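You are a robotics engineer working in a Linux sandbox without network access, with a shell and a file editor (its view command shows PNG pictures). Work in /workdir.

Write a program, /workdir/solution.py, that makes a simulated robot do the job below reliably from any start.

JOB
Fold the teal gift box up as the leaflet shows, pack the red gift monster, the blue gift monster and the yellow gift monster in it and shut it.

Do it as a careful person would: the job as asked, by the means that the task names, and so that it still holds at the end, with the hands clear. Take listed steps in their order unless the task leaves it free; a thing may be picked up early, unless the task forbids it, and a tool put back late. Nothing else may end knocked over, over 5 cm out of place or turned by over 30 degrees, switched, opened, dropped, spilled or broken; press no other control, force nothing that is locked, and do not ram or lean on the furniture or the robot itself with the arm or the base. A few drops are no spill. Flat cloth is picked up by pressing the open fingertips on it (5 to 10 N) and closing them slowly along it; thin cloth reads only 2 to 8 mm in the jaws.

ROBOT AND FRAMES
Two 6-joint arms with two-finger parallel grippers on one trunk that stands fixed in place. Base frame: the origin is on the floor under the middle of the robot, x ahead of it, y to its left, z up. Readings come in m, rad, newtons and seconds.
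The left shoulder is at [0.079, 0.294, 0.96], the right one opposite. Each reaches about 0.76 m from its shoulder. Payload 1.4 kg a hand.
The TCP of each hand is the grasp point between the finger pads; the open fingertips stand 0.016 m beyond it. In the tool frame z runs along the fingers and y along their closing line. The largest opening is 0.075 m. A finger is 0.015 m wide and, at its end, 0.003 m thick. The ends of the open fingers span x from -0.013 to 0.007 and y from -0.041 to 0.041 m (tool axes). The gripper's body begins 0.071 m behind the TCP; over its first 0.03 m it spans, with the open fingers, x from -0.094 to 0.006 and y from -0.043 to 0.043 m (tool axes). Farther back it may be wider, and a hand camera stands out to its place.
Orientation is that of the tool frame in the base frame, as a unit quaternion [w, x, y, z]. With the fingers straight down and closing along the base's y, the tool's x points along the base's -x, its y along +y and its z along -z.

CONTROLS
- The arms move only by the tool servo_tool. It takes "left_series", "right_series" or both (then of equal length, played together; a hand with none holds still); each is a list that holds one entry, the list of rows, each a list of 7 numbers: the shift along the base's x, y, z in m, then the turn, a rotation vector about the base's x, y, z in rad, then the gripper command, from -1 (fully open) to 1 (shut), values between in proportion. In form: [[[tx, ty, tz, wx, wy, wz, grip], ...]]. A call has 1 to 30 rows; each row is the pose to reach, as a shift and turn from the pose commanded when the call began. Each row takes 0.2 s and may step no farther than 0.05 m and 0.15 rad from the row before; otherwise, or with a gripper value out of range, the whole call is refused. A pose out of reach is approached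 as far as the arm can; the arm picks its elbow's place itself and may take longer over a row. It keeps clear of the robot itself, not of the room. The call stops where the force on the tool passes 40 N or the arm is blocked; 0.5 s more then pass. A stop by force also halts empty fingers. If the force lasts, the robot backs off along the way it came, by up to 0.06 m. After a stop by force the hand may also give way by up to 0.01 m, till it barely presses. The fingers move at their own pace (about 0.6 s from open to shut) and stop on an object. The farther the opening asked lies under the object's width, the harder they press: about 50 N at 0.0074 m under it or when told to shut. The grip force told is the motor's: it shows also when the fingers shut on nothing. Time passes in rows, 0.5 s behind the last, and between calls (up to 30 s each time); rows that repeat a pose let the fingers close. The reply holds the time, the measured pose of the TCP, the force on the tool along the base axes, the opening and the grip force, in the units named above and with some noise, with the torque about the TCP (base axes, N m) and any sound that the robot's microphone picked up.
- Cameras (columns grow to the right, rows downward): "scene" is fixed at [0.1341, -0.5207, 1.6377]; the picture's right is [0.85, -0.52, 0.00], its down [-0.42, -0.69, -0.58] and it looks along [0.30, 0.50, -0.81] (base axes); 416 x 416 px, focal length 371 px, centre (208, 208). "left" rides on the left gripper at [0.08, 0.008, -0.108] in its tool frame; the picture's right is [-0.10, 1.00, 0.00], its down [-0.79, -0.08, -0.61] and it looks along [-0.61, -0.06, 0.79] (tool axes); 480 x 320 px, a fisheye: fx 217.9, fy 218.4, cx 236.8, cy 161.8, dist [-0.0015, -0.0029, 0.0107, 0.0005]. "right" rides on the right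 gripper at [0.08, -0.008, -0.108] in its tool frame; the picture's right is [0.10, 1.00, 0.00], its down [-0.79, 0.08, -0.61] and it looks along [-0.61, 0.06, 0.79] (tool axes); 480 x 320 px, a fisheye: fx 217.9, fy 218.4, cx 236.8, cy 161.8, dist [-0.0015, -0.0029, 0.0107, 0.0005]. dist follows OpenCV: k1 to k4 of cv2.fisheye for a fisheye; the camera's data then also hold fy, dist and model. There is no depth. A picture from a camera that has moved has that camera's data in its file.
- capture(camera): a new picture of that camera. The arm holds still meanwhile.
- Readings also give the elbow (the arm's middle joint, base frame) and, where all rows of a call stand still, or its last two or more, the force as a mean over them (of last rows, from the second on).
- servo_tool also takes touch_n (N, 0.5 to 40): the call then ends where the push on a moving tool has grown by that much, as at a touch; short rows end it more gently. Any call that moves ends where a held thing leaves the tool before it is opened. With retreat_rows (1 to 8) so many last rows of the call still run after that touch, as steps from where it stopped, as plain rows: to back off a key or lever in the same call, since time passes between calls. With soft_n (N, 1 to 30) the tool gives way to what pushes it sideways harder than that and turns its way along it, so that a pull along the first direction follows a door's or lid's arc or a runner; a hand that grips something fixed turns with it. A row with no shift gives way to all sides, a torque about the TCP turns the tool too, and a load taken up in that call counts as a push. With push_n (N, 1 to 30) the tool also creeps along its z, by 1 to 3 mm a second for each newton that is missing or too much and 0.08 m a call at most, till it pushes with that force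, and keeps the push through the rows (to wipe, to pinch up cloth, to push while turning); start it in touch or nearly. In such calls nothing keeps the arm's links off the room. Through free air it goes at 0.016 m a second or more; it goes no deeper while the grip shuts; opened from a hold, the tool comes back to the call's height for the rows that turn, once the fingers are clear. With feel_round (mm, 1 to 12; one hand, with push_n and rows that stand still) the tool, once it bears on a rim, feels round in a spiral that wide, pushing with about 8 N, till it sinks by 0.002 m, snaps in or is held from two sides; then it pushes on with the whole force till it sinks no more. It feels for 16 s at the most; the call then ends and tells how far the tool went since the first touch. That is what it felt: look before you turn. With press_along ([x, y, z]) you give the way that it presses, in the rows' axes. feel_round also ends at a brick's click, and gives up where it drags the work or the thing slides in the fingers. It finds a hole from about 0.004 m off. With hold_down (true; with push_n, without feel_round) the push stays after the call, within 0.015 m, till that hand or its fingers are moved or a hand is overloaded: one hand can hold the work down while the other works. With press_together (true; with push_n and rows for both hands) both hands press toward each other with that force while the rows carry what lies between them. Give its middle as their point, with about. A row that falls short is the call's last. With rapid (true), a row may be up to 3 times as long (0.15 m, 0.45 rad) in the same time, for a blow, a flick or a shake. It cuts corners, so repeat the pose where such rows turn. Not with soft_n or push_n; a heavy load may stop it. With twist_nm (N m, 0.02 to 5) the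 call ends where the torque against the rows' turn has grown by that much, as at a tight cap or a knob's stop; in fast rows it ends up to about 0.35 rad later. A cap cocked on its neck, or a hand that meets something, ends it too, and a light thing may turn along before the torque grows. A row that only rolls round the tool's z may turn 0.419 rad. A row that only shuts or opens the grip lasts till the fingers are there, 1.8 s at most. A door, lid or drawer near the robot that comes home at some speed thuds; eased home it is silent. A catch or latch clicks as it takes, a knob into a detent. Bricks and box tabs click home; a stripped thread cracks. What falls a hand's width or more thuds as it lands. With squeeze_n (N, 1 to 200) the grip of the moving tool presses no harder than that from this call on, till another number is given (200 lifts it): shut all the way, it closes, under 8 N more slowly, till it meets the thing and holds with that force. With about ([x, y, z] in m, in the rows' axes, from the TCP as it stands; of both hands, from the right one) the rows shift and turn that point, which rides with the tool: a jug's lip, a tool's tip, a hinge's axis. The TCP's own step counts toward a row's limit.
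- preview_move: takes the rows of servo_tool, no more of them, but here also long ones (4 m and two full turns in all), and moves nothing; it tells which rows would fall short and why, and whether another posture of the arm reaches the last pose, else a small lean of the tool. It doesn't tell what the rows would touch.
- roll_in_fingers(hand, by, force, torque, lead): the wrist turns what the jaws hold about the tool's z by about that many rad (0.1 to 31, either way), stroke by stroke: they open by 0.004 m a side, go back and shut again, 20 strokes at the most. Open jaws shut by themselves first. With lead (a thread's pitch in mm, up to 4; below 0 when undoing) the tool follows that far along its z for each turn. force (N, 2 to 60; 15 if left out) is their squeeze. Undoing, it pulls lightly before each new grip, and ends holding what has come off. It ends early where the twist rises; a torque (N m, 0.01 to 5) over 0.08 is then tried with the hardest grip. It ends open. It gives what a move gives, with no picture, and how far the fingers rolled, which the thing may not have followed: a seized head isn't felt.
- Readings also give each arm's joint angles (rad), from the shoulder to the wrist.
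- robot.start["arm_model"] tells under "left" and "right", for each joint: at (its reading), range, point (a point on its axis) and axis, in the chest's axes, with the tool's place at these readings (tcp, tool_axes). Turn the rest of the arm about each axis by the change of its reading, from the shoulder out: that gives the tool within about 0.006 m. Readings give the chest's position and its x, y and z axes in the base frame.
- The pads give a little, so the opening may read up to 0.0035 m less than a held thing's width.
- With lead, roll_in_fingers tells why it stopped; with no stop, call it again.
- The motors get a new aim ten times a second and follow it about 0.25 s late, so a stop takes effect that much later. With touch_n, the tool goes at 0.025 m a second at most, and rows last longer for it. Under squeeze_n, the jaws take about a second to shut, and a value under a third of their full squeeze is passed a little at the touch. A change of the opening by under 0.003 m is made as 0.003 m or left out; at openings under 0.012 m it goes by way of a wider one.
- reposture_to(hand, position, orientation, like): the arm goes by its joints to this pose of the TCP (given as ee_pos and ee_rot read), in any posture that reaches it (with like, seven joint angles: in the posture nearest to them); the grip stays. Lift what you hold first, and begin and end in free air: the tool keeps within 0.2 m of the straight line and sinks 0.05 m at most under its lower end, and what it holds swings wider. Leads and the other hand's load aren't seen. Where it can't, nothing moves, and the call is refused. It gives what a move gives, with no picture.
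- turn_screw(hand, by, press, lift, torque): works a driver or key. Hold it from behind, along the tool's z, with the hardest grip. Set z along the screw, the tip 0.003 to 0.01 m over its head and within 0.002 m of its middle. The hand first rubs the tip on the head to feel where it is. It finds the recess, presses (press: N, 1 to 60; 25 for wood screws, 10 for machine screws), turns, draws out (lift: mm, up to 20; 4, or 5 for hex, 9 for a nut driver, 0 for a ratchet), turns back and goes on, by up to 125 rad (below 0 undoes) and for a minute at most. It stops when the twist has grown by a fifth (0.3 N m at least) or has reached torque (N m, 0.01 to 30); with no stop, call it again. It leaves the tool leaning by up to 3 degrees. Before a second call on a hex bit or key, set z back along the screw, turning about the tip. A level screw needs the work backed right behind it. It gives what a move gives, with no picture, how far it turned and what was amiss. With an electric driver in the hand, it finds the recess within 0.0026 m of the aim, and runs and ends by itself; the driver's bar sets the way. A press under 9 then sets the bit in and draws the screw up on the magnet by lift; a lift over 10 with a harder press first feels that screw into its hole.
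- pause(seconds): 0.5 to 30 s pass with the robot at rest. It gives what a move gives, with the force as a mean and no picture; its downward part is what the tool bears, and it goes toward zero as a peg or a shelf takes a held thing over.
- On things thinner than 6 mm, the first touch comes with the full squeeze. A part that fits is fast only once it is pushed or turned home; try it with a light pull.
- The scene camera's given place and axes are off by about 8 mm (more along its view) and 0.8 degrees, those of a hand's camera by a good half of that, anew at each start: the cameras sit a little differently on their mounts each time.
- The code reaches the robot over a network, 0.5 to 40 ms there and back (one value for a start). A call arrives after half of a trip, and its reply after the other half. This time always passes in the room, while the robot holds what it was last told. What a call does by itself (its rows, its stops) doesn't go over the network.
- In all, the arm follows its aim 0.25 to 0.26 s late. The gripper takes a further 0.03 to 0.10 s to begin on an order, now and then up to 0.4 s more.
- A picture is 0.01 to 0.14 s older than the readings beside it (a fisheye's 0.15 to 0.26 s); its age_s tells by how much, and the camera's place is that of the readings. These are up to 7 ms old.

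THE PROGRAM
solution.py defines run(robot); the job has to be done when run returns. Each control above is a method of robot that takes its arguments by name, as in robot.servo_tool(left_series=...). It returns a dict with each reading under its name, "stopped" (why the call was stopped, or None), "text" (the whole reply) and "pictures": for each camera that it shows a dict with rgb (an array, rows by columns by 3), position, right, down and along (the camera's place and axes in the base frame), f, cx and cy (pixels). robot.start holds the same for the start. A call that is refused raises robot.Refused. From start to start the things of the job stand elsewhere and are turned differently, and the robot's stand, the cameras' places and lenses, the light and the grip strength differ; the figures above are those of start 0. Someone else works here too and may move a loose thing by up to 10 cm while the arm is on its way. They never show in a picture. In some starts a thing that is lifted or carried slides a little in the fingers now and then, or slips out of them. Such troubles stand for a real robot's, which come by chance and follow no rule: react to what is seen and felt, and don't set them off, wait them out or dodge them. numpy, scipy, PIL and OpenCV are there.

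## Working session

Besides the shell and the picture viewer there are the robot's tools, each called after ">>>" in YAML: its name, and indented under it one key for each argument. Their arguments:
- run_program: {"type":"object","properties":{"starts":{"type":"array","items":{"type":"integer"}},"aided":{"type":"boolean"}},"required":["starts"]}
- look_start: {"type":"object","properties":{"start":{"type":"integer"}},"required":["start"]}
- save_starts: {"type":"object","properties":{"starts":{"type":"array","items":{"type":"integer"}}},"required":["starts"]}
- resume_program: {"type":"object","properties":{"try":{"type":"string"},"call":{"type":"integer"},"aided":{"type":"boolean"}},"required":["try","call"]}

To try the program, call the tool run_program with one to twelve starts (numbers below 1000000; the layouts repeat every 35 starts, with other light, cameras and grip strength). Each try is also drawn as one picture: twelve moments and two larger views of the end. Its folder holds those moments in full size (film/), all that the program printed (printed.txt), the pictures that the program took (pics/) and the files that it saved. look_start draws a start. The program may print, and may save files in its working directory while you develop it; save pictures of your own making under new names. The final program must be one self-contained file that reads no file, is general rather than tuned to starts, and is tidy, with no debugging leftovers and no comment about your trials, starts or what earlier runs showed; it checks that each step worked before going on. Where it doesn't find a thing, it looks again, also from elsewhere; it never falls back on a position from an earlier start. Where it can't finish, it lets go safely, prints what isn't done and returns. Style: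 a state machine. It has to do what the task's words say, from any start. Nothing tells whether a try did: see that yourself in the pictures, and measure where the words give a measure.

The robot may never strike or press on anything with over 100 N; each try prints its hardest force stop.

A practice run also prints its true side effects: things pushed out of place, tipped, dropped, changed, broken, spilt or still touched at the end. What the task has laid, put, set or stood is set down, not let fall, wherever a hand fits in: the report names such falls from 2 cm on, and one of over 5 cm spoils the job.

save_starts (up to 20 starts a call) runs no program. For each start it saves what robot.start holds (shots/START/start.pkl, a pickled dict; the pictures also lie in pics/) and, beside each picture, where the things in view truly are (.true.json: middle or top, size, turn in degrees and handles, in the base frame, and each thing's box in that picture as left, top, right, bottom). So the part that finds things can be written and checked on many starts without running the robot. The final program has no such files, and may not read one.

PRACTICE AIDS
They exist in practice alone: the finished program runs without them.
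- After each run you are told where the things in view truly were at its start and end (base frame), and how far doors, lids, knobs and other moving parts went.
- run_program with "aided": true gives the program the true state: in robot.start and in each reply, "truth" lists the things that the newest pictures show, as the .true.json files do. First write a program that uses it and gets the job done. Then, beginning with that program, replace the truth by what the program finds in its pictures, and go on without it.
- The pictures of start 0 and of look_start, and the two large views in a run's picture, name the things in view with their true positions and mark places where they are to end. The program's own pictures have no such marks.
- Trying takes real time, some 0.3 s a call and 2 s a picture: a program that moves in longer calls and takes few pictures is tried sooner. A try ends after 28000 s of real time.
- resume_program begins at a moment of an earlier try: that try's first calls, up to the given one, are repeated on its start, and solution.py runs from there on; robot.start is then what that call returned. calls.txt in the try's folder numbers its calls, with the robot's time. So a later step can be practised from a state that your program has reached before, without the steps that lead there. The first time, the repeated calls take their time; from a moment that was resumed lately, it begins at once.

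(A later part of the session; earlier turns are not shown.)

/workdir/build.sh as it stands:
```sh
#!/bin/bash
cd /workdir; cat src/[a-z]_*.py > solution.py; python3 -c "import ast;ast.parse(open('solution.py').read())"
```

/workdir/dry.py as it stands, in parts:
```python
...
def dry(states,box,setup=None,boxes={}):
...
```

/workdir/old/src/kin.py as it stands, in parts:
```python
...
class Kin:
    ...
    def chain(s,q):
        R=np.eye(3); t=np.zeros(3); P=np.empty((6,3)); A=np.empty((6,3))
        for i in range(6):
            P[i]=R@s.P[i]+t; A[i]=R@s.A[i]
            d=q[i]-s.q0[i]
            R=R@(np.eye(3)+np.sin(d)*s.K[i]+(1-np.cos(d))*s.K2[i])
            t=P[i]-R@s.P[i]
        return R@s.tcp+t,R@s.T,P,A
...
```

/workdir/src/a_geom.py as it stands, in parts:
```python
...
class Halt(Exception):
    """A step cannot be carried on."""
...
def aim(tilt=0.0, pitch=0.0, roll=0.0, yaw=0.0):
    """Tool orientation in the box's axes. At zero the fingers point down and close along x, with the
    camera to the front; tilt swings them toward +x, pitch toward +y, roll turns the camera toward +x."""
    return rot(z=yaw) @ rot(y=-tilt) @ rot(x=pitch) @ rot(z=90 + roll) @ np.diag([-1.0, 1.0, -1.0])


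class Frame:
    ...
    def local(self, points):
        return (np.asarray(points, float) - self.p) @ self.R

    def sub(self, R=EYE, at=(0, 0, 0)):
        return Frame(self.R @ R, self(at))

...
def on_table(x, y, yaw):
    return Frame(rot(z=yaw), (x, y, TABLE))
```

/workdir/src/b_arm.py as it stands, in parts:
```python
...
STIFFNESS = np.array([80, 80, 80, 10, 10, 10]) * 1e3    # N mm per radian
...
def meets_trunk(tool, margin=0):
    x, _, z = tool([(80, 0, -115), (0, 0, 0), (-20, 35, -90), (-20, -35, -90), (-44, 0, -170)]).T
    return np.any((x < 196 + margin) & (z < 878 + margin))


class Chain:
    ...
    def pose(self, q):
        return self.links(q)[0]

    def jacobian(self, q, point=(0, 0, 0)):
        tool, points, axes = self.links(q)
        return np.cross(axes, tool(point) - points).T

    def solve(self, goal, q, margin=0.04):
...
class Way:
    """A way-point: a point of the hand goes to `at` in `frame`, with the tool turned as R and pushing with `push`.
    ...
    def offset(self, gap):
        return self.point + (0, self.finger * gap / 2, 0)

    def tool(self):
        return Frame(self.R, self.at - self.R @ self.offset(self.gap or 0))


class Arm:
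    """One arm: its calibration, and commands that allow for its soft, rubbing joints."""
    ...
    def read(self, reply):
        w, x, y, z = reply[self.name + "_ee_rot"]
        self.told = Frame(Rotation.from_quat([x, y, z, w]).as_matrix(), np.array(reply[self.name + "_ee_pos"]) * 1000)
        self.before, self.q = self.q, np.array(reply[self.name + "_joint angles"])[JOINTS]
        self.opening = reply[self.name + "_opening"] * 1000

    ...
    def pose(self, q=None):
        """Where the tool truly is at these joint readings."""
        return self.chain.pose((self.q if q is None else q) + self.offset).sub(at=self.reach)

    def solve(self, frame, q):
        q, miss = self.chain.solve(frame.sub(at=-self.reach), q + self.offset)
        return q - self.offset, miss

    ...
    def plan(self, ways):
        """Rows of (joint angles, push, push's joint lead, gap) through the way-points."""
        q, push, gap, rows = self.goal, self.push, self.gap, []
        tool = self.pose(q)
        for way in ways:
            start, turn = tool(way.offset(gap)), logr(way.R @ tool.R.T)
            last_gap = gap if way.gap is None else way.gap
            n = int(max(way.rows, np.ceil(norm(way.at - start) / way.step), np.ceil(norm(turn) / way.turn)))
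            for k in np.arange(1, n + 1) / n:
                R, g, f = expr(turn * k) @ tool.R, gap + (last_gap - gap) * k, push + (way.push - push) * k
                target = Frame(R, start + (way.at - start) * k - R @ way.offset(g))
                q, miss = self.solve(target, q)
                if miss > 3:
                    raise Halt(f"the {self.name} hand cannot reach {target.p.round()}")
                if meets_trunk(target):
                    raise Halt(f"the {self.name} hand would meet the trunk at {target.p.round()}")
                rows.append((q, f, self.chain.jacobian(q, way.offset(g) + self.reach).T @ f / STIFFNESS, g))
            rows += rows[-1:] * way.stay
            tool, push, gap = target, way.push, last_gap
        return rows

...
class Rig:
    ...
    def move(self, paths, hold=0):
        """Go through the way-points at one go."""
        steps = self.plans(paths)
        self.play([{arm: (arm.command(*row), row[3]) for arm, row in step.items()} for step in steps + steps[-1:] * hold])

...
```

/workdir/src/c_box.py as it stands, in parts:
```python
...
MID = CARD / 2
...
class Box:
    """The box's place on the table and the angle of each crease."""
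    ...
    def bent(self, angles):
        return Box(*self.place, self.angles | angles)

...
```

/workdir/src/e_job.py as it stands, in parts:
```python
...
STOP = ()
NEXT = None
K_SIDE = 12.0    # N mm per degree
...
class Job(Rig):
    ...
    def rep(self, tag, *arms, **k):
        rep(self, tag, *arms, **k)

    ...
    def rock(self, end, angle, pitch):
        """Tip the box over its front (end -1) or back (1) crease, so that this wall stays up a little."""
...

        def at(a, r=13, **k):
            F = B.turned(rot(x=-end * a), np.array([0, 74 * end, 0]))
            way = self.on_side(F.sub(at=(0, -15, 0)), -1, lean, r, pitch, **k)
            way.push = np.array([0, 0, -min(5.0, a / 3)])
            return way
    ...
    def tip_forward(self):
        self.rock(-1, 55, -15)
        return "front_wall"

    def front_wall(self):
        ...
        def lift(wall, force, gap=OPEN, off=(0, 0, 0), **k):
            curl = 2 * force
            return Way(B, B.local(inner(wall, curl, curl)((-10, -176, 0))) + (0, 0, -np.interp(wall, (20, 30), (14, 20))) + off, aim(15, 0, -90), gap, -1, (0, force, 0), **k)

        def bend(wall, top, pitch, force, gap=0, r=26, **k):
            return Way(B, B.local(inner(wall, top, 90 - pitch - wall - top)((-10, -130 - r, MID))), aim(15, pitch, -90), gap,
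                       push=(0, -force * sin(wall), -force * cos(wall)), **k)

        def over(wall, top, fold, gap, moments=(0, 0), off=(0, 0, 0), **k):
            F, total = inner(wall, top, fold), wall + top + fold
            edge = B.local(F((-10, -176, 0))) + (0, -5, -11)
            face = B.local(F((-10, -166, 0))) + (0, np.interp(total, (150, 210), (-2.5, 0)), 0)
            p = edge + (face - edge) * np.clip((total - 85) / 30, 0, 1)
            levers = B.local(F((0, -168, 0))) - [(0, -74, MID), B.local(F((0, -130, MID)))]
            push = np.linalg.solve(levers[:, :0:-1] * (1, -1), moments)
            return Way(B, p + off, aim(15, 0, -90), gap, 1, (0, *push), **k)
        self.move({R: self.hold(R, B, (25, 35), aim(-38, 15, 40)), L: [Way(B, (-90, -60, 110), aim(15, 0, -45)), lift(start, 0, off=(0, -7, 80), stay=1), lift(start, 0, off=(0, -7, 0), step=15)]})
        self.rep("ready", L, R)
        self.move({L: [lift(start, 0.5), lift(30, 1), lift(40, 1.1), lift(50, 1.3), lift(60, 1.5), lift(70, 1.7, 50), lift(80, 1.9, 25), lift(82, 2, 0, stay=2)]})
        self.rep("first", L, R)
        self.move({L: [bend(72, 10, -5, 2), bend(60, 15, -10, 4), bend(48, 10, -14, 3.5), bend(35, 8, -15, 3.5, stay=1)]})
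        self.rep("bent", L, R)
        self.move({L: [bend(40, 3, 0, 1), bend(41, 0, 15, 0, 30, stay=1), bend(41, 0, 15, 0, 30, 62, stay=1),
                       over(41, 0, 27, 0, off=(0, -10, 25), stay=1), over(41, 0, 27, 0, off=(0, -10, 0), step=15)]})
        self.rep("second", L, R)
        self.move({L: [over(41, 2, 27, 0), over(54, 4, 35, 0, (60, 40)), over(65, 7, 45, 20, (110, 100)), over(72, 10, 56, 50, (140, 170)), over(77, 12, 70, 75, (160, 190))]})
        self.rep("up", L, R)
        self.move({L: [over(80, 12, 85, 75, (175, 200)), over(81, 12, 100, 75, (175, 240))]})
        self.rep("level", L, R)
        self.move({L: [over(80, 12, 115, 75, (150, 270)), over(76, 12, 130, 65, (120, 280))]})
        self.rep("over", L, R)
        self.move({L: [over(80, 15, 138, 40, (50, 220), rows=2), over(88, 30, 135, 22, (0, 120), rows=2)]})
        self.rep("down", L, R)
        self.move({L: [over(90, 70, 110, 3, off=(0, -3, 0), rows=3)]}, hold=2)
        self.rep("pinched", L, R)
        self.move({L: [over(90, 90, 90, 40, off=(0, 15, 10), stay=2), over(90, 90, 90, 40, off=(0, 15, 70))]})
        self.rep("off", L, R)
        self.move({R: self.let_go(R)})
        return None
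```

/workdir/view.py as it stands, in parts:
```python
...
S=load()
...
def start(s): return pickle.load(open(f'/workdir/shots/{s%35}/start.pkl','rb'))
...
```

```bash
cd /workdir && python3 - <<'E'
s=open('src/b_arm.py').read()
s=s.replace('''                if meets_trunk(target):
                    raise Halt(f"the {self.name} hand would meet the trunk at {target.p.round()}")
                rows.append((q, f, self.chain.jacobian(q, way.offset(g) + self.reach).T @ f / STIFFNESS, g))
''','''                load = self.chain.jacobian(q, way.offset(g) + self.reach).T @ f / STIFFNESS
                if meets_trunk(self.chain.pose(q + load)):
                    raise Halt(f"the {self.name} hand would meet the trunk at {target.p.round()}")
                rows.append((q, f, load, g))
''')
open('src/b_arm.py','w').write(s)
E
sh build.sh; cat > tmp/t2.py <<'E'
import sys; sys.path.insert(0,'/workdir')
from view import *
st=start(13)
for name in ('left','right'):
  a=S.Arm(name,st); print(name,a.chain.low.round(2),a.chain.high.round(2))
  for roll in (0,-90,90):
    for y in ((310,230,140,50) if name=='left' else (140,50,-100)):
        row=[]
        for x in (260,300,350,400,450,500,550,600,650):
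            ok=[]
            for p in range(-70,91,5):
                w=S.Way(S.on_table(x,y,-90),(0,0,15),S.aim(0 if name=='left' else -20,p,roll),0)
                q,m=a.solve(w.tool(),a.chain.zero)
                if m<1: ok.append(p)
            row.append(f'{min(ok)}..{max(ok)}' if ok else '-')
        print(roll,y,*row)
E
python3 tmp/t2.py
```

```text
left [-2.58 -1.54  0.03 -1.54  0.03 -2.06] [3.02 2.06 3.05 1.54 3.11 2.06]
0 310 -55..30 -45..35 -35..50 -30..60 -20..65 -10..70 0..75 15..80 25..85
0 230 -55..35 -45..40 -35..55 -25..60 -20..65 -10..70 5..75 15..80 25..85
0 140 -50..75 -40..65 -35..65 -25..65 -15..70 -5..75 10..80 20..85 30..90
0 50 -45..85 -35..80 -25..75 -15..75 -5..80 5..80 15..85 25..90 40..90
-90 310 -55..20 -50..30 -40..45 -30..50 -25..60 -15..65 -5..70 5..75 15..85
-90 230 -55..35 -45..45 -40..55 -30..60 -25..60 -15..65 -5..70 5..80 20..85
-90 140 -50..80 -45..75 -35..70 -25..70 -20..70 -10..75 0..80 15..85 25..90
-90 50 -45..85 -35..80 -30..80 -20..80 -10..80 0..80 10..85 25..90 35..90
90 310 -55..20 -50..30 -40..45 -30..55 -25..60 -15..65 -5..70 5..75 15..85
90 230 -55..20 -50..30 -40..40 -30..50 -25..60 -15..65 -5..70 5..75 15..85
90 140 -55..-15 -45..0 -40..55 -30..60 -20..60 -15..65 -5..70 5..80 20..85
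90 50 -50..-45 -45..-40 -35..-30 -25..70 -20..70 -10..75 0..80 15..85 25..90
right [-2.58 -1.54  0.03 -1.54  0.03 -2.06] [3.02 2.06 3.05 1.54 3.11 2.06]
0 140 -30..85 -25..90 -15..90 0..90 10..90 20..90 30..90 45..90 65..85
0 50 -45..85 -35..85 -25..85 -15..85 -5..85 5..85 15..90 30..90 40..90
0 -100 -50..65 -45..60 -35..60 -25..65 -15..70 -5..75 5..80 15..85 25..90
-90 140 - - - - 90..90 90..90 85..90 85..90 85..85
-90 50 -50..-40 -45..-35 -35..-30 -30..-25 -20..-20 -10..-10 85..90 85..90 85..90
-90 -100 -55..-5 -50..0 -40..10 -35..20 -25..25 -15..30 -5..40 5..80 15..90
90 140 -30..85 -25..90 -15..90 0..90 10..90 20..90 35..90 55..75 -
90 50 -45..85 -40..85 -30..85 -20..85 -10..90 0..90 15..90 25..90 40..90
90 -100 -50..85 -45..75 -40..70 -30..70 -20..70 -15..75 -5..80 10..90 20..90
```

```bash
cd /workdir && python3 - <<'E'
s=open('src/e_job.py').read()
s=s.replace("self.rock(-1, 55, -15)","self.rock(-1, 54, -22)")
s=s.replace("way.push = np.array([0, 0, -min(5.0, a / 3)])","way.push = np.array([0, 0, -min(3.0, a / 5)])")
a=s.index('        self.move({L: [bend(72, 10, -5, 2)'); b=s.index('        self.rep("up", L, R)')
s=s[:a]+'''        self.move({L: [bend(72, 10, -8, 2), bend(60, 15, -18, 4), bend(48, 14, -28, 3.5), bend(35, 12, -38, 3.5, stay=1)]})
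        self.rep("bent", L, R)
        self.move({L: [bend(38, 6, -20, 2), bend(39, 2, 5, 0, 30, stay=1), bend(39, 2, 5, 0, 30, 62, stay=1),
                       over(38, 2, 43, 0, off=(0, -12, 25), stay=1), over(38, 2, 43, 0, off=(0, -12, 0), step=15)]})
        self.rep("second", L, R)
        self.move({L: [over(38, 2, 43, 0), over(54, 4, 50, 0, (60, 40)), over(67, 7, 58, 20, (110, 80)), over(77, 9, 67, 50, (140, 120)), over(83, 11, 78, 75, (170, 160))]})
'''+s[b:]
s=s.replace("[over(80, 12, 85, 75, (175, 200)), over(81, 12, 100, 75, (175, 240))]","[over(86, 12, 90, 75, (180, 190)), over(86, 12, 102, 75, (175, 200))]")
s=s.replace("[over(80, 12, 115, 75, (150, 270)), over(76, 12, 130, 65, (120, 280))]","[over(82, 12, 115, 75, (150, 210)), over(76, 12, 130, 65, (120, 220))]")
open('src/e_job.py','w').write(s)
E
sh build.sh; cat > tmp/t.py <<'E'
import sys; sys.path.insert(0,'/workdir')
from dry import *
for x,y in ((390,140),(390,220),(430,220),(409,145)):
    b=S.Box(x,y,-81,{'left side':86,'right side':86,'left front ear':93,'right front ear':93,'left back ear':93,'right back ear':93})
    f=dry(['tip_forward','front_wall'],b,boxes={'front_wall':b.bent({'front wall':21})})
E
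python3 tmp/t.py
```

```text
tip_forward after grip the left hand would meet the trunk at [323. 222. 808.]
time 4 closest (198, 3, 1, '')
tip_forward after grip the left hand would meet the trunk at [323. 302. 808.]
time 4 closest (204, 3, 1, '')
front_wall after back the right hand cannot reach [466. 191. 820.]
time 12 closest (204, 3, 1, '')
time 34 closest (7, 4, 5, 'first')
```

>>> resume_program:
  try: "040_start13"
  call: 58
  aided: true

```text
start 13: the program ran to its end; ended at 146 s after 6 calls; force stops 0; side effects: gift pack is still touched; gift pack inner is still touched; picture: runs/042_start13/film.png
truly, at the start (base frame, m): teal gift box middle [0.441, 0.059, 0.741], turned -70.0 degrees; gift monster middle [0.573, -0.158, 0.76], turned -166.0 degrees; teal gift box inside top [0.442, 0.059, 0.743], turned -70.0 degrees; gift monster middle [0.593, -0.237, 0.759], turned -166.0 degrees; gift monster middle [0.613, -0.314, 0.76], turned -166.0 degrees; teal gift box inner wall middle [0.296, 0.005, 0.741], turned to -0.0 degrees (shut 90.0, open 0.0); teal gift box wall top middle [0.322, 0.015, 0.741], turned to -0.0 degrees (shut 90.0, open 0.0); teal gift box left front ear middle [0.308, 0.131, 0.741], turned to -0.0 degrees (shut 90.0, open 0.0); teal gift box front wall middle [0.348, 0.025, 0.741], turned to -0.0 degrees (shut 90.0, open 0.0); teal gift box right front ear middle [0.386, -0.082, 0.741], turned to -0.0 degrees (shut 90.0, open 0.0); teal gift box left side middle [0.401, 0.165, 0.741], turned to 0.0 degrees (shut 90.0, open 0.0); teal gift box right side middle [0.48, -0.048, 0.741], turned to 0.0 degrees (shut 90.0, open 0.0); gift tray middle [0.593, -0.236, 0.745], turned -166.0 degrees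; teal gift box left back ear middle [0.494, 0.199, 0.741], turned to 0.0 degrees (shut 90.0, open 0.0); teal gift box back wall middle [0.533, 0.093, 0.741], turned to -0.0 degrees (shut 90.0, open 0.0); teal gift box right back ear middle [0.572, -0.014, 0.741], turned to 0.0 degrees (shut 90.0, open 0.0)
truly, at the end (base frame, m): teal gift box middle [0.409, 0.144, 0.741], turned -83.0 degrees; gift monster middle [0.573, -0.158, 0.76], turned -166.0 degrees; teal gift box inside top [0.411, 0.144, 0.743], turned -83.0 degrees; gift monster middle [0.593, -0.237, 0.759], turned -166.0 degrees; gift monster middle [0.613, -0.314, 0.76], turned -166.0 degrees; teal gift box inner wall middle [0.305, 0.131, 0.793], turned to 80.6 degrees (shut 90.0, open 0.0); teal gift box wall top middle [0.293, 0.129, 0.772], turned to 12.3 degrees (shut 90.0, open 0.0); teal gift box right back ear middle [0.486, 0.089, 0.768], turned to 91.3 degrees (shut 90.0, open 0.0); teal gift box front wall middle [0.315, 0.132, 0.755], turned to 34.1 degrees (shut 90.0, open 0.0); teal gift box right side middle [0.42, 0.053, 0.766], turned to 84.5 degrees (shut 90.0, open 0.0); teal gift box left front ear middle [0.331, 0.196, 0.768], turned to 90.6 degrees (shut 90.0, open 0.0); teal gift box back wall middle [0.507, 0.156, 0.742], turned to 0.1 degrees (shut 90.0, open 0.0); teal gift box right front ear middle [0.347, 0.073, 0.769], turned to 92.1 degrees (shut 90.0, open 0.0); teal gift box left back ear middle [0.471, 0.215, 0.767], turned to 91.5 degrees (shut 90.0, open 0.0); teal gift box left side middle [0.398, 0.233, 0.766], turned to 87.0 degrees (shut 90.0, open 0.0); teal gift box lid middle [0.6, 0.167, 0.742], turned to -0.1 degrees (shut 90.0, open 0.0)
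truly, parts that move: teal gift box inner wall turns from 90 (shut) to 0 (open) degrees: -0 at the start, -0 to 80.6 on the way, 80.6 at the end; teal gift box wall top turns from 90 (shut) to 0 (open) degrees: -0 at the start, -0 to 12.3 on the way, 12.3 at the end; teal gift box left front ear turns from 90 (shut) to 0 (open) degrees: -0 at the start, -0 to 91.7 on the way, 90.6 at the end; teal gift box front wall turns from 90 (shut) to 0 (open) degrees: -0 at the start, -0 to 76.3 on the way, 34.1 at the end; teal gift box right front ear turns from 90 (shut) to 0 (open) degrees: -0 at the start, -0 to 93.3 on the way, 92.1 at the end; teal gift box left side turns from 90 (shut) to 0 (open) degrees: 0 at the start, 0 to 88.3 on the way, 87 at the end; teal gift box right side turns from 90 (shut) to 0 (open) degrees: 0 at the start, 0 to 85 on the way, 84.5 at the end; teal gift box left back ear turns from 90 (shut) to 0 (open) degrees: 0 at the start, 0 to 96.6 on the way, 91.5 at the end
```

```bash
cd /workdir && cat runs/$(ls runs | tail -1)/out.txt
```

```text
resume (0.0, '/workdir/runs/040_start13/ck_58_123.90.pkl')
drift [np.float64(0.0), np.float64(0.0)]
== tip_forward after call 58 t=123.9
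 59 grip: L tip(-93 -19 19) err(-3 -4 4) F(0 -0 -3) g2.6 | box [413 150 742] -78 t1 LS=88 LFE=92 LBE=97 RS=85 RFE=93 RBE=91
 60 tipped: L tip(-92 -57 57) err(-2 -6 1) F(1 4 -9) g2.3 | box [377 144 797] -82 t48 FW=48 LS=87 LFE=91 LBE=92 RS=85 RFE=92 RBE=91
 61 back: L tip(-88 -11 83) err(5 4 2) F(-1 0 1) g36.0 | box [408 141 741] -83 t0 FW=20 LS=87 LFE=91 LBE=92 RS=84 RFE=92 RBE=91
== front_wall after call 61 t=136.6
 62 ready: L tip(-14 -145 20) err(-5 -5 -1) F(1 0 -0) g74.9 R tip(27 32 3) err(0 -2 -0) F(-2 2 -16) g0.0 | box [408 143 741] -83 t0 FW=20 LS=87 LFE=91 LBE=92 RS=84 RFE=92 RBE=91
 63 first: L tip(-6 -85 86) err(1 -1 3) F(0 3 -3) g2.0 R tip(28 31 3) err(0 -3 -0) F(-2 2 -16) g0.0 | box [409 144 741] -83 t0 FW=76 WT=8 IW=7 LS=87 LFE=91 LBE=92 RS=84 RFE=92 RBE=91
   ODD 64 stopped in row 10 (left hand): the arm was blocked; the commanded pose is now the measured one {}
 in send
    raise Halt(f"the move was cut short ({trouble})")
<run_path>.Halt: the move was cut short (stopped in row 10 (left hand): the arm was blocked; the commanded pose is now the measured one)

64 box [409 144 741] -83 t0 FW=34 WT=12 IW=81 LS=87 LFE=91 LBE=92 RS=84 RFE=92 RBE=91
```

```bash
cd /workdir && cp src/e_job.py tmp/e_job_iwfirst.py && python3 - <<'E'
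s=open('src/e_job.py').read()
a=s.index('        self.move({L: [lift(start, 0.5)'); b=s.index('        self.rep("pinched", L, R)\n        self.move({L: [over(90, 90, 90, 40')
s=s[:a]+'''        self.move({L: [lift(start, 0.5), lift(30, 1), lift(40, 1.1), lift(50, 1.3), lift(60, 1.5), lift(72, 1.7, 60), lift(86, 1.9, 40),
                       lift(70, 1.2, 40), lift(55, 0.5, 40), lift(42, 0, 40, (0, -10, 0)), lift(42, 0, 40, (0, -10, 40), stay=1),
                       over(42, 0, 0, 0, off=(0, -10, 30), stay=1), over(42, 0, 0, 0, off=(0, -10, 0), step=15)]})
        self.rep("second", L, R)
        self.move({L: [over(44, 2, 1, 0, (30, 10)), over(60, 3, 2, 0, (80, 25)), over(76, 4, 4, 15, (140, 50)), over(90, 8, 7, 40, (300, 110)),
                       over(91, 18, 13, 55, (520, 210)), over(91, 36, 12, 70, (440, 200)), over(91, 55, 11, 75, (350, 180))]})
        self.rep("up", L, R)
        self.move({L: [over(90, 75, 10, 75, (260, 170)), over(89, 88, 14, 75, (220, 240))]})
        self.rep("level", L, R)
        self.move({L: [over(85, 90, 32, 75, (170, 260)), over(78, 90, 52, 65, (120, 220))]})
        self.rep("over", L, R)
        self.move({L: [over(82, 90, 62, 40, (50, 200), rows=2), over(88, 90, 75, 22, (0, 120), rows=2)]})
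        self.rep("down", L, R)
        self.move({L: [over(90, 90, 90, 3, off=(0, -3, 0), rows=3)]}, hold=2)
'''+s[b:]
s=s.replace("r=13, **k):","r=18, **k):").replace("F.sub(at=(0, -15, 0))","F.sub(at=(0, -20, 0))").replace("NEXT = None",'NEXT = None')
open('src/e_job.py','w').write(s)
E
sh build.sh; python3 tmp/t.py
```

```text
tip_forward after grip the left hand would meet the trunk at [316. 221. 808.]
time 3 closest (202, 3, 1, '')
tip_forward after grip the left hand would meet the trunk at [316. 301. 808.]
time 4 closest (204, 3, 1, '')
front_wall after back the right hand cannot reach [466. 191. 820.]
time 12 closest (204, 3, 1, '')
tip_forward after grip the left hand would meet the trunk at [329. 225. 809.]
time 4 closest (198, 3, 1, '')
```

>>> resume_program:
  try: "042_start13"
  call: 61
  aided: true

```text
start 13: the program ran to its end; ended at 156 s after 9 calls; force stops 0; side effects: none; picture: runs/043_start13/film.png
truly, at the start (base frame, m): teal gift box middle [0.441, 0.059, 0.741], turned -70.0 degrees; gift monster middle [0.573, -0.158, 0.76], turned -166.0 degrees; teal gift box inside top [0.442, 0.059, 0.743], turned -70.0 degrees; gift monster middle [0.593, -0.237, 0.759], turned -166.0 degrees; gift monster middle [0.613, -0.314, 0.76], turned -166.0 degrees; teal gift box inner wall middle [0.296, 0.005, 0.741], turned to -0.0 degrees (shut 90.0, open 0.0); teal gift box wall top middle [0.322, 0.015, 0.741], turned to -0.0 degrees (shut 90.0, open 0.0); teal gift box left front ear middle [0.308, 0.131, 0.741], turned to -0.0 degrees (shut 90.0, open 0.0); teal gift box front wall middle [0.348, 0.025, 0.741], turned to -0.0 degrees (shut 90.0, open 0.0); teal gift box right front ear middle [0.386, -0.082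, 0.741], turned to -0.0 degrees (shut 90.0, open 0.0); teal gift box left side middle [0.401, 0.165, 0.741], turned to 0.0 degrees (shut 90.0, open 0.0); teal gift box right side middle [0.48, -0.048, 0.741], turned to 0.0 degrees (shut 90.0, open 0.0); gift tray middle [0.593, -0.236, 0.745], turned -166.0 degrees; teal gift box left back ear middle [0.494, 0.199, 0.741], turned to 0.0 degrees (shut 90.0, open 0.0); teal gift box back wall middle [0.533, 0.093, 0.741], turned to -0.0 degrees (shut 90.0, open 0.0); teal gift box right back ear middle [0.572, -0.014, 0.741], turned to 0.0 degrees (shut 90.0, open 0.0)
truly, at the end (base frame, m): teal gift box middle [0.409, 0.144, 0.741], turned -83.0 degrees; gift monster middle [0.573, -0.158, 0.76], turned -166.0 degrees; teal gift box inside top [0.41, 0.144, 0.743], turned -83.0 degrees; gift monster middle [0.593, -0.237, 0.759], turned -166.0 degrees; gift monster middle [0.613, -0.314, 0.76], turned -166.0 degrees; teal gift box right back ear middle [0.487, 0.09, 0.768], turned to 91.3 degrees (shut 90.0, open 0.0); teal gift box left front ear middle [0.322, 0.196, 0.768], turned to 72.6 degrees (shut 90.0, open 0.0); teal gift box front wall middle [0.312, 0.132, 0.75], turned to 20.8 degrees (shut 90.0, open 0.0); teal gift box wall top middle [0.287, 0.128, 0.76], turned to -0.2 degrees (shut 90.0, open 0.0); teal gift box right front ear middle [0.348, 0.073, 0.769], turned to 92.1 degrees (shut 90.0, open 0.0); teal gift box right side middle [0.421, 0.054, 0.766], turned to 84.5 degrees (shut 90.0, open 0.0); teal gift box inner wall middle [0.261, 0.125, 0.77], turned to 0.1 degrees (shut 90.0, open 0.0); teal gift box back wall middle [0.507, 0.157, 0.742], turned to 0.1 degrees (shut 90.0, open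 0.0); teal gift box left back ear middle [0.47, 0.216, 0.768], turned to 91.5 degrees (shut 90.0, open 0.0); teal gift box left side middle [0.397, 0.234, 0.766], turned to 85.8 degrees (shut 90.0, open 0.0); teal gift box lid middle [0.599, 0.169, 0.742], turned to -0.1 degrees (shut 90.0, open 0.0)
truly, parts that move: teal gift box inner wall turns from 90 (shut) to 0 (open) degrees: -0 at the start, -0 to 1.3 on the way, 0.1 at the end; teal gift box wall top turns from 90 (shut) to 0 (open) degrees: -0 at the start, -0.2 to 1.7 on the way, -0.2 at the end; teal gift box left front ear turns from 90 (shut) to 0 (open) degrees: -0 at the start, -0 to 91.7 on the way, 72.6 at the end; teal gift box front wall turns from 90 (shut) to 0 (open) degrees: -0 at the start, -0 to 48.1 on the way, 20.8 at the end; teal gift box right front ear turns from 90 (shut) to 0 (open) degrees: -0 at the start, -0 to 93.3 on the way, 92.1 at the end; teal gift box left side turns from 90 (shut) to 0 (open) degrees: 0 at the start, 0 to 88.3 on the way, 85.8 at the end; teal gift box right side turns from 90 (shut) to 0 (open) degrees: 0 at the start, 0 to 85 on the way, 84.5 at the end; teal gift box left back ear turns from 90 (shut) to 0 (open) degrees: 0 at the start, 0 to 96.6 on the way, 91.5 at the end
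```

```bash
cd /workdir && cat runs/$(ls runs | tail -1)/out.txt
```

```text
resume (0.0, '/workdir/runs/042_start13/ck_61_136.60.pkl')
drift [np.float64(0.0), np.float64(0.0)]
== front_wall after call 61 t=136.6
 62 ready: L tip(-14 -145 20) err(-5 -5 -1) F(1 0 -0) g74.9 R tip(27 32 3) err(0 -2 -0) F(-2 2 -16) g0.0 | box [408 143 741] -83 t0 FW=20 LS=87 LFE=91 LBE=92 RS=84 RFE=92 RBE=91
 63 second: L tip(-14 -172 56) err(-6 -4 -1) F(1 0 -0) g0.0 R tip(27 30 3) err(-0 -3 -0) F(-2 2 -16) g0.0 | box [409 144 741] -83 t0 FW=30 WT=2 LS=87 LFE=91 LBE=92 RS=84 RFE=92 RBE=91
 64 up: L tip(-3 -65 69) err(5 11 -2) F(-0 1 -2) g74.6 R tip(27 31 3) err(-1 -3 0) F(-2 2 -16) g0.0 | box [409 144 741] -83 t0 FW=30 WT=2 LS=87 LFE=91 LBE=92 RS=84 RFE=92 RBE=91
 65 level: L tip(-21 -99 30) err(-13 -25 -15) F(0 -0 3) g74.6 R tip(28 31 3) err(0 -2 0) F(-2 2 -17) g0.0 | box [409 144 741] -83 t0 FW=23 LS=87 LFE=91 LBE=92 RS=84 RFE=92 RBE=91
 66 over: L tip(-22 -111 18) err(-14 -26 -12) F(0 0 -1) g64.4 R tip(28 31 3) err(0 -2 0) F(-2 2 -17) g0.0 | box [409 144 741] -83 t0 FW=12 LS=87 LFE=82 LBE=92 RS=84 RFE=92 RBE=91
 67 down: L tip(-16 -100 11) err(-9 -28 -6) F(0 1 -2) g22.1 R tip(28 31 3) err(0 -2 0) F(-2 2 -17) g0.0 | box [409 144 741] -83 t0 FW=10 LS=87 LFE=72 LBE=92 RS=84 RFE=92 RBE=91
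 68 pinched: L tip(-8 -85 9) err(-0 -12 -6) F(-1 2 3) g2.0 R tip(28 32 3) err(-0 -2 0) F(-2 2 -17) g0.0 | box [409 144 741] -83 t0 FW=14 LS=87 LFE=72 LBE=92 RS=84 RFE=92 RBE=91
 69 off: L tip(1 -66 87) err(8 6 2) F(-1 -1 -0) g40.3 R tip(28 32 3) err(-0 -2 0) F(-2 2 -17) g0.0 | box [409 144 741] -83 t0 FW=21 LS=86 LFE=73 LBE=92 RS=84 RFE=92 RBE=91
== END None after call 70 t=156.2 box [409 144 741] -83 t0 FW=21 LS=86 LFE=73 LBE=92 RS=84 RFE=92 RBE=91
```

```bash
cd /workdir && python3 - <<'E'
s=open('src/e_job.py').read()
s=s.replace('''lift(72, 1.7, 60), lift(86, 1.9, 40),
                       lift(70, 1.2, 40),''','''lift(72, 1.7, 60), lift(85, 2, 45), lift(90, 3, 45, stay=1)]})
        self.rep("first", L, R)
        self.move({L: [lift(70, 1.2, 40),''')
s=s.replace("NEXT = None",'NEXT = None')
open('src/e_job.py','w').write(s)
E
sh build.sh
```

```text
(no output)
```

>>> resume_program:
  try: "042_start13"
  call: 61
  aided: true

```text
start 13: the program ran to its end; ended at 157 s after 10 calls; force stops 0; side effects: none; picture: runs/044_start13/film.png
truly, at the start (base frame, m): teal gift box middle [0.441, 0.059, 0.741], turned -70.0 degrees; gift monster middle [0.573, -0.158, 0.76], turned -166.0 degrees; teal gift box inside top [0.442, 0.059, 0.743], turned -70.0 degrees; gift monster middle [0.593, -0.237, 0.759], turned -166.0 degrees; gift monster middle [0.613, -0.314, 0.76], turned -166.0 degrees; teal gift box inner wall middle [0.296, 0.005, 0.741], turned to -0.0 degrees (shut 90.0, open 0.0); teal gift box wall top middle [0.322, 0.015, 0.741], turned to -0.0 degrees (shut 90.0, open 0.0); teal gift box left front ear middle [0.308, 0.131, 0.741], turned to -0.0 degrees (shut 90.0, open 0.0); teal gift box front wall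 middle [0.348, 0.025, 0.741], turned to -0.0 degrees (shut 90.0, open 0.0); teal gift box right front ear middle [0.386, -0.082, 0.741], turned to -0.0 degrees (shut 90.0, open 0.0); teal gift box left side middle [0.401, 0.165, 0.741], turned to 0.0 degrees (shut 90.0, open 0.0); teal gift box right side middle [0.48, -0.048, 0.741], turned to 0.0 degrees (shut 90.0, open 0.0); gift tray middle [0.593, -0.236, 0.745], turned -166.0 degrees; teal gift box left back ear middle [0.494, 0.199, 0.741], turned to 0.0 degrees (shut 90.0, open 0.0); teal gift box back wall middle [0.533, 0.093, 0.741], turned to -0.0 degrees (shut 90.0, open 0.0); teal gift box right back ear middle [0.572, -0.014, 0.741], turned to 0.0 degrees (shut 90.0, open 0.0)
truly, at the end (base frame, m): teal gift box middle [0.409, 0.144, 0.741], turned -83.0 degrees; gift monster middle [0.573, -0.158, 0.76], turned -166.0 degrees; teal gift box inside top [0.411, 0.145, 0.743], turned -83.0 degrees; gift monster middle [0.593, -0.237, 0.759], turned -166.0 degrees; gift monster middle [0.613, -0.314, 0.76], turned -166.0 degrees; teal gift box right back ear middle [0.487, 0.09, 0.768], turned to 91.3 degrees (shut 90.0, open 0.0); teal gift box left front ear middle [0.329, 0.196, 0.767], turned to 85.8 degrees (shut 90.0, open 0.0); teal gift box front wall middle [0.313, 0.132, 0.751], turned to 23.1 degrees (shut 90.0, open 0.0); teal gift box wall top middle [0.287, 0.129, 0.762], turned to -0.6 degrees (shut 90.0, open 0.0); teal gift box right front ear middle [0.348, 0.074, 0.769], turned to 92.1 degrees (shut 90.0, open 0.0); teal gift box inner wall middle [0.262, 0.126, 0.773], turned to 0.1 degrees (shut 90.0, open 0.0); teal gift box right side middle [0.421, 0.054, 0.766], turned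 to 84.5 degrees (shut 90.0, open 0.0); teal gift box left back ear middle [0.47, 0.216, 0.767], turned to 91.5 degrees (shut 90.0, open 0.0); teal gift box back wall middle [0.507, 0.157, 0.742], turned to 0.0 degrees (shut 90.0, open 0.0); teal gift box left side middle [0.397, 0.234, 0.766], turned to 87.0 degrees (shut 90.0, open 0.0); teal gift box lid middle [0.6, 0.169, 0.742], turned to -0.0 degrees (shut 90.0, open 0.0)
truly, parts that move: teal gift box inner wall turns from 90 (shut) to 0 (open) degrees: -0 at the start, -0 to 5.2 on the way, 0.1 at the end; teal gift box wall top turns from 90 (shut) to 0 (open) degrees: -0 at the start, -0.7 to 7.3 on the way, -0.6 at the end; teal gift box left front ear turns from 90 (shut) to 0 (open) degrees: -0 at the start, -0 to 91.7 on the way, 85.8 at the end; teal gift box front wall turns from 90 (shut) to 0 (open) degrees: -0 at the start, -0 to 90.6 on the way, 23.1 at the end; teal gift box right front ear turns from 90 (shut) to 0 (open) degrees: -0 at the start, -0 to 93.3 on the way, 92.1 at the end; teal gift box left side turns from 90 (shut) to 0 (open) degrees: 0 at the start, 0 to 91.5 on the way, 87 at the end; teal gift box right side turns from 90 (shut) to 0 (open) degrees: 0 at the start, 0 to 85 on the way, 84.5 at the end; teal gift box left back ear turns from 90 (shut) to 0 (open) degrees: 0 at the start, 0 to 96.6 on the way, 91.5 at the end
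```

```bash
cd /workdir && cat runs/$(ls runs | tail -1)/out.txt
```

```text
resume (0.0, '/workdir/runs/042_start13/ck_61_136.60.pkl')
drift [np.float64(0.0), np.float64(0.0)]
== front_wall after call 61 t=136.6
 62 ready: L tip(-14 -145 20) err(-6 -5 -1) F(1 0 -0) g74.9 R tip(28 31 3) err(0 -3 -0) F(-1 1 -15) g0.0 | box [408 144 741] -83 t0 FW=20 LS=87 LFE=91 LBE=92 RS=84 RFE=92 RBE=91
 63 first: L tip(-5 -44 83) err(2 0 -0) F(-0 3 0) g45.5 R tip(27 30 3) err(-0 -3 -0) F(-1 1 -15) g0.0 | box [409 144 741] -83 t0 FW=91 WT=7 IW=5 LS=87 LFE=91 LBE=92 RS=84 RFE=92 RBE=91
 64 second: L tip(-13 -171 57) err(-5 -4 -1) F(1 1 -1) g0.0 R tip(27 30 3) err(-1 -3 -0) F(-1 1 -15) g0.0 | box [409 144 741] -83 t0 FW=40 LS=87 LFE=92 LBE=92 RS=84 RFE=92 RBE=91
 65 up: L tip(-2 -65 68) err(5 11 -2) F(-0 0 -1) g74.6 R tip(27 30 3) err(-1 -3 -0) F(-1 1 -15) g0.0 | box [409 144 741] -83 t0 FW=40 LS=87 LFE=92 LBE=92 RS=84 RFE=92 RBE=91
 66 level: L tip(-17 -96 33) err(-9 -22 -13) F(-0 -0 1) g74.6 R tip(27 30 3) err(-1 -3 -0) F(-1 1 -15) g0.0 | box [409 144 741] -83 t0 FW=26 LS=87 LFE=92 LBE=92 RS=84 RFE=92 RBE=91
 67 over: L tip(-16 -107 20) err(-9 -23 -9) F(-0 -0 -2) g65.3 R tip(26 30 3) err(-1 -4 0) F(-2 1 -16) g0.0 | box [409 144 741] -83 t0 FW=15 LS=92 LFE=90 LBE=92 RS=84 RFE=92 RBE=91
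 68 down: L tip(-15 -102 10) err(-8 -31 -7) F(-0 1 0) g21.8 R tip(27 30 3) err(-0 -3 0) F(-2 2 -16) g0.0 | box [409 144 741] -83 t0 FW=8 LS=87 LFE=86 LBE=92 RS=84 RFE=92 RBE=91
 69 pinched: L tip(-7 -86 9) err(1 -13 -6) F(-1 2 3) g4.0 R tip(27 30 3) err(-0 -3 0) F(-2 2 -16) g0.0 | box [409 144 741] -83 t0 FW=12 LS=87 LFE=86 LBE=92 RS=84 RFE=92 RBE=91
 70 off: L tip(2 -68 87) err(8 4 2) F(-1 -0 -0) g39.9 R tip(27 31 3) err(-1 -3 0) F(-2 2 -16) g0.0 | box [409 144 741] -83 t0 FW=23 LS=87 LFE=86 LBE=92 RS=84 RFE=92 RBE=91
== END None after call 71 t=157.5 box [409 144 741] -83 t0 FW=23 LS=87 LFE=86 LBE=92 RS=84 RFE=92 RBE=91
```

```bash
cd /workdir && python3 - <<'E'
s=open('src/e_job.py').read()
s=s.replace("return Way(B, p + off, aim(15, 0, -90), gap, 1, (0, *push), **k)","return Way(B, p + off, aim(15, 0, -90), gap, 1, (0, *push), **({'step': 10} | k))")
s=s.replace("aim(15, 0, -90), gap, -1, (0, force, 0), **k)","aim(15, 0, -90), gap, -1, (0, force, 0), **({'step': 12} | k))")
s=s.replace("over(42, 0, 0, 0, off=(0, -10, 30), stay=1), over(42, 0, 0, 0, off=(0, -10, 0), step=15)]})","over(40, 0, 0, 0, off=(0, -10, 30), stay=1), over(40, 0, 0, 0, off=(0, -10, -3), step=15)]})")
s=s.replace("[over(44, 2, 1, 0, (30, 10)), over(60, 3, 2, 0, (80, 25))","[over(41, 0, 0, 0, (30, 12), (0, 2, -3), stay=1), over(50, 2, 1, 0, (50, 18), (0, 1, -2)), over(60, 3, 2, 0, (80, 25))")
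s=s.replace("self.move({L: [lift(start, 0.5), lift(30, 1)","self.move({L: [lift(start, 0.5, off=(0, 2, 0), stay=1), lift(30, 1)")
open('src/e_job.py','w').write(s)
E
sh build.sh
```

```text
(no output)
```

>>> resume_program:
  try: "042_start13"
  call: 61
  aided: true

```text
start 13: the program ran to its end; ended at 167 s after 10 calls; force stops 0; side effects: none; picture: runs/045_start13/film.png
truly, at the start (base frame, m): teal gift box middle [0.441, 0.059, 0.741], turned -70.0 degrees; gift monster middle [0.573, -0.158, 0.76], turned -166.0 degrees; teal gift box inside top [0.442, 0.059, 0.743], turned -70.0 degrees; gift monster middle [0.593, -0.237, 0.759], turned -166.0 degrees; gift monster middle [0.613, -0.314, 0.76], turned -166.0 degrees; teal gift box inner wall middle [0.296, 0.005, 0.741], turned to -0.0 degrees (shut 90.0, open 0.0); teal gift box wall top middle [0.322, 0.015, 0.741], turned to -0.0 degrees (shut 90.0, open 0.0); teal gift box left front ear middle [0.308, 0.131, 0.741], turned to -0.0 degrees (shut 90.0, open 0.0); teal gift box front wall middle [0.348, 0.025, 0.741], turned to -0.0 degrees (shut 90.0, open 0.0); teal gift box right front ear middle [0.386, -0.082, 0.741], turned to -0.0 degrees (shut 90.0, open 0.0); teal gift box left side middle [0.401, 0.165, 0.741], turned to 0.0 degrees (shut 90.0, open 0.0); teal gift box right side middle [0.48, -0.048, 0.741], turned to 0.0 degrees (shut 90.0, open 0.0); gift tray middle [0.593, -0.236, 0.745], turned -166.0 degrees; teal gift box left back ear middle [0.494, 0.199, 0.741], turned to 0.0 degrees (shut 90.0, open 0.0); teal gift box back wall middle [0.533, 0.093, 0.741], turned to -0.0 degrees (shut 90.0, open 0.0); teal gift box right back ear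 middle [0.572, -0.014, 0.741], turned to 0.0 degrees (shut 90.0, open 0.0)
truly, at the end (base frame, m): teal gift box middle [0.409, 0.144, 0.741], turned -83.0 degrees; gift monster middle [0.573, -0.158, 0.76], turned -166.0 degrees; teal gift box inside top [0.41, 0.144, 0.743], turned -83.0 degrees; gift monster middle [0.593, -0.237, 0.759], turned -166.0 degrees; gift monster middle [0.613, -0.314, 0.76], turned -166.0 degrees; teal gift box left front ear middle [0.322, 0.197, 0.768], turned to 72.9 degrees (shut 90.0, open 0.0); teal gift box wall top middle [0.287, 0.128, 0.762], turned to -1.0 degrees (shut 90.0, open 0.0); teal gift box front wall middle [0.313, 0.132, 0.751], turned to 23.1 degrees (shut 90.0, open 0.0); teal gift box right back ear middle [0.486, 0.09, 0.768], turned to 91.2 degrees (shut 90.0, open 0.0); teal gift box inner wall middle [0.262, 0.125, 0.772], turned to -0.2 degrees (shut 90.0, open 0.0); teal gift box right front ear middle [0.348, 0.073, 0.769], turned to 92.1 degrees (shut 90.0, open 0.0); teal gift box right side middle [0.42, 0.053, 0.766], turned to 84.5 degrees (shut 90.0, open 0.0); teal gift box left back ear middle [0.47, 0.216, 0.768], turned to 91.5 degrees (shut 90.0, open 0.0); teal gift box back wall middle [0.507, 0.157, 0.742], turned to 0.1 degrees (shut 90.0, open 0.0); teal gift box left side middle [0.397, 0.234, 0.766], turned to 85.2 degrees (shut 90.0, open 0.0); teal gift box lid middle [0.599, 0.169, 0.742], turned to -0.1 degrees (shut 90.0, open 0.0)
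truly, parts that move: teal gift box inner wall turns from 90 (shut) to 0 (open) degrees: -0 at the start, -0.2 to 5.3 on the way, -0.2 at the end; teal gift box wall top turns from 90 (shut) to 0 (open) degrees: -0 at the start, -1 to 7.5 on the way, -1 at the end; teal gift box left front ear turns from 90 (shut) to 0 (open) degrees: -0 at the start, -0 to 91.7 on the way, 72.9 at the end; teal gift box front wall turns from 90 (shut) to 0 (open) degrees: -0 at the start, -0 to 90.6 on the way, 23.1 at the end; teal gift box right front ear turns from 90 (shut) to 0 (open) degrees: -0 at the start, -0 to 93.3 on the way, 92.1 at the end; teal gift box left side turns from 90 (shut) to 0 (open) degrees: 0 at the start, 0 to 88.3 on the way, 85.2 at the end; teal gift box right side turns from 90 (shut) to 0 (open) degrees: 0 at the start, 0 to 85 on the way, 84.5 at the end; teal gift box left back ear turns from 90 (shut) to 0 (open) degrees: 0 at the start, 0 to 96.6 on the way, 91.5 at the end
```

```bash
cd /workdir && cat runs/$(ls runs | tail -1)/out.txt
```

```text
resume (0.0, '/workdir/runs/042_start13/ck_61_136.60.pkl')
drift [np.float64(0.0), np.float64(0.0)]
== front_wall after call 61 t=136.6
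 62 ready: L tip(-14 -143 21) err(-5 -3 -0) F(1 0 -1) g74.9 R tip(27 31 3) err(-0 -4 -0) F(-2 2 -15) g0.0 | box [408 143 741] -83 t0 FW=20 LS=87 LFE=91 LBE=92 RS=84 RFE=92 RBE=91
 63 first: L tip(-7 -43 82) err(1 -0 -0) F(-0 3 -0) g44.9 R tip(27 32 3) err(0 -3 0) F(-2 2 -16) g0.0 | box [408 143 741] -83 t0 FW=91 WT=8 IW=5 LS=87 LFE=91 LBE=92 RS=84 RFE=92 RBE=91
 64 second: L tip(-14 -172 52) err(-5 -3 0) F(1 1 -2) g0.0 R tip(27 31 2) err(-0 -3 -1) F(-2 2 -16) g0.0 | box [408 143 741] -83 t0 FW=41 LS=87 LFE=91 LBE=92 RS=84 RFE=92 RBE=91
 65 up: L tip(-3 -65 67) err(4 11 -3) F(-0 0 -1) g74.9 R tip(27 30 2) err(-0 -4 -1) F(-2 2 -17) g0.0 | box [409 144 741] -83 t0 FW=41 LS=87 LFE=91 LBE=92 RS=84 RFE=92 RBE=91
 66 level: L tip(-16 -96 33) err(-9 -22 -13) F(-0 -0 2) g74.9 R tip(27 30 2) err(-0 -4 -1) F(-2 2 -17) g0.0 | box [409 144 741] -83 t0 FW=26 LS=87 LFE=91 LBE=92 RS=84 RFE=92 RBE=91
 67 over: L tip(-23 -111 16) err(-15 -27 -13) F(-0 -0 1) g65.0 R tip(27 30 3) err(-1 -3 0) F(-2 2 -17) g0.0 | box [409 144 741] -83 t0 FW=12 LS=87 LFE=82 LBE=92 RS=84 RFE=92 RBE=91
 68 down: L tip(-17 -101 10) err(-9 -29 -7) F(0 1 -0) g21.5 R tip(27 30 3) err(-1 -3 0) F(-2 2 -17) g0.0 | box [409 144 741] -83 t0 FW=9 LS=87 LFE=72 LBE=92 RS=84 RFE=92 RBE=91
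 69 pinched: L tip(-10 -89 9) err(-3 -16 -6) F(-1 2 2) g2.3 R tip(28 31 3) err(0 -3 0) F(-3 2 -17) g0.0 | box [409 144 741] -83 t0 FW=11 LS=87 LFE=72 LBE=92 RS=84 RFE=92 RBE=91
 70 off: L tip(-4 -74 85) err(3 -1 0) F(-1 0 -0) g40.3 R tip(27 30 3) err(-0 -3 -0) F(-3 2 -17) g0.0 | box [409 144 741] -83 t0 FW=23 LS=85 LFE=73 LBE=92 RS=84 RFE=92 RBE=91
== END None after call 71 t=166.7 box [409 144 741] -83 t0 FW=23 LS=85 LFE=73 LBE=92 RS=84 RFE=92 RBE=91
```

```bash
cd /workdir && python3 - <<'E'
s=open('src/e_job.py').read()
s=s.replace("def over(wall, top, fold, gap, moments=(0, 0), off","def over(wall, top, fold, gap, push=(0, 0), off")
s=s.replace('''            levers = B.local(F((0, -168, 0))) - [(0, -74, MID), B.local(F((0, -130, MID)))]
            push = np.linalg.solve(levers[:, :0:-1] * (1, -1), moments)
''','')
a=s.index("        self.move({L: [over(41, 0, 0, 0, (30, 12)"); b=s.index("        self.move({L: [over(90, 90, 90, 3,")
s=s[:a]+'''        self.move({L: [over(41, 0, 0, 0, (0.6, 0), (0, 2, -3), stay=1), over(50, 2, 1, 0, (0.9, 0), (0, 1, -2)), over(60, 3, 2, 0, (1.2, 0)), over(76, 4, 4, 15, (1.7, 0)),
                       over(90, 8, 7, 40, (3.2, -1))]})
        self.rep("upright", L, R)
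        self.move({L: [over(91, 18, 13, 55, (5, -3)), over(91, 36, 12, 70, (4, -3.6)), over(91, 55, 11, 75, (2.8, -4))]})
        self.rep("up", L, R)
        self.move({L: [over(90, 75, 10, 75, (1.5, -4.5)), over(89, 88, 14, 75, (0.5, -6.3))]})
        self.rep("level", L, R)
        self.move({L: [over(85, 90, 32, 75, (-0.8, -7.2)), over(78, 90, 52, 65, (-1.5, -6.3))]})
        self.rep("over", L, R)
        self.move({L: [over(82, 90, 62, 40, (-1, -5), rows=2), over(88, 90, 75, 22, (0, -3), rows=2)]})
        self.rep("down", L, R)
'''+s[b:]
open('src/e_job.py','w').write(s)
E
sh build.sh
```

```text
(no output)
```

>>> resume_program:
  try: "042_start13"
  call: 61
  aided: true

```text
start 13: the program ran to its end; ended at 167 s after 11 calls; force stops 0; side effects: none; picture: runs/046_start13/film.png
truly, at the start (base frame, m): teal gift box middle [0.441, 0.059, 0.741], turned -70.0 degrees; gift monster middle [0.573, -0.158, 0.76], turned -166.0 degrees; teal gift box inside top [0.442, 0.059, 0.743], turned -70.0 degrees; gift monster middle [0.593, -0.237, 0.759], turned -166.0 degrees; gift monster middle [0.613, -0.314, 0.76], turned -166.0 degrees; teal gift box inner wall middle [0.296, 0.005, 0.741], turned to -0.0 degrees (shut 90.0, open 0.0); teal gift box wall top middle [0.322, 0.015, 0.741], turned to -0.0 degrees (shut 90.0, open 0.0); teal gift box left front ear middle [0.308, 0.131, 0.741], turned to -0.0 degrees (shut 90.0, open 0.0); teal gift box front wall middle [0.348, 0.025, 0.741], turned to -0.0 degrees (shut 90.0, open 0.0); teal gift box right front ear middle [0.386, -0.082, 0.741], turned to -0.0 degrees (shut 90.0, open 0.0); teal gift box left side middle [0.401, 0.165, 0.741], turned to 0.0 degrees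 (shut 90.0, open 0.0); teal gift box right side middle [0.48, -0.048, 0.741], turned to 0.0 degrees (shut 90.0, open 0.0); gift tray middle [0.593, -0.236, 0.745], turned -166.0 degrees; teal gift box left back ear middle [0.494, 0.199, 0.741], turned to 0.0 degrees (shut 90.0, open 0.0); teal gift box back wall middle [0.533, 0.093, 0.741], turned to -0.0 degrees (shut 90.0, open 0.0); teal gift box right back ear middle [0.572, -0.014, 0.741], turned to 0.0 degrees (shut 90.0, open 0.0)
truly, at the end (base frame, m): teal gift box middle [0.409, 0.145, 0.741], turned -83.0 degrees; gift monster middle [0.573, -0.158, 0.76], turned -166.0 degrees; teal gift box inside top [0.411, 0.145, 0.743], turned -83.0 degrees; gift monster middle [0.593, -0.237, 0.759], turned -166.0 degrees; gift monster middle [0.613, -0.314, 0.76], turned -166.0 degrees; teal gift box inner wall middle [0.327, 0.134, 0.798], turned to 58.3 degrees (shut 90.0, open 0.0); teal gift box wall top middle [0.305, 0.131, 0.783], turned to 42.8 degrees (shut 90.0, open 0.0); teal gift box front wall middle [0.32, 0.133, 0.761], turned to 50.9 degrees (shut 90.0, open 0.0); teal gift box left front ear middle [0.33, 0.196, 0.768], turned to 88.2 degrees (shut 90.0, open 0.0); teal gift box right back ear middle [0.487, 0.091, 0.768], turned to 91.2 degrees (shut 90.0, open 0.0); teal gift box right front ear middle [0.346, 0.074, 0.768], turned to 87.4 degrees (shut 90.0, open 0.0); teal gift box right side middle [0.421, 0.054, 0.766], turned to 85.0 degrees (shut 90.0, open 0.0); teal gift box left back ear middle [0.471, 0.216, 0.767], turned to 91.5 degrees (shut 90.0, open 0.0); teal gift box back wall middle [0.507, 0.157, 0.742], turned to 0.0 degrees (shut 90.0, open 0.0); teal gift box left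 side middle [0.398, 0.234, 0.766], turned to 87.0 degrees (shut 90.0, open 0.0); teal gift box lid middle [0.6, 0.169, 0.742], turned to -0.1 degrees (shut 90.0, open 0.0)
truly, parts that move: teal gift box inner wall turns from 90 (shut) to 0 (open) degrees: -0 at the start, -0 to 111.5 on the way, 58.3 at the end; teal gift box wall top turns from 90 (shut) to 0 (open) degrees: -0 at the start, -0 to 80.9 on the way, 42.8 at the end; teal gift box left front ear turns from 90 (shut) to 0 (open) degrees: -0 at the start, -0 to 99.6 on the way, 88.2 at the end; teal gift box front wall turns from 90 (shut) to 0 (open) degrees: -0 at the start, -0 to 90.9 on the way, 50.9 at the end; teal gift box right front ear turns from 90 (shut) to 0 (open) degrees: -0 at the start, -0 to 96.8 on the way, 87.4 at the end; teal gift box left side turns from 90 (shut) to 0 (open) degrees: 0 at the start, 0 to 88.4 on the way, 87 at the end; teal gift box right side turns from 90 (shut) to 0 (open) degrees: 0 at the start, 0 to 88.2 on the way, 85 at the end; teal gift box left back ear turns from 90 (shut) to 0 (open) degrees: 0 at the start, 0 to 96.6 on the way, 91.5 at the end
```

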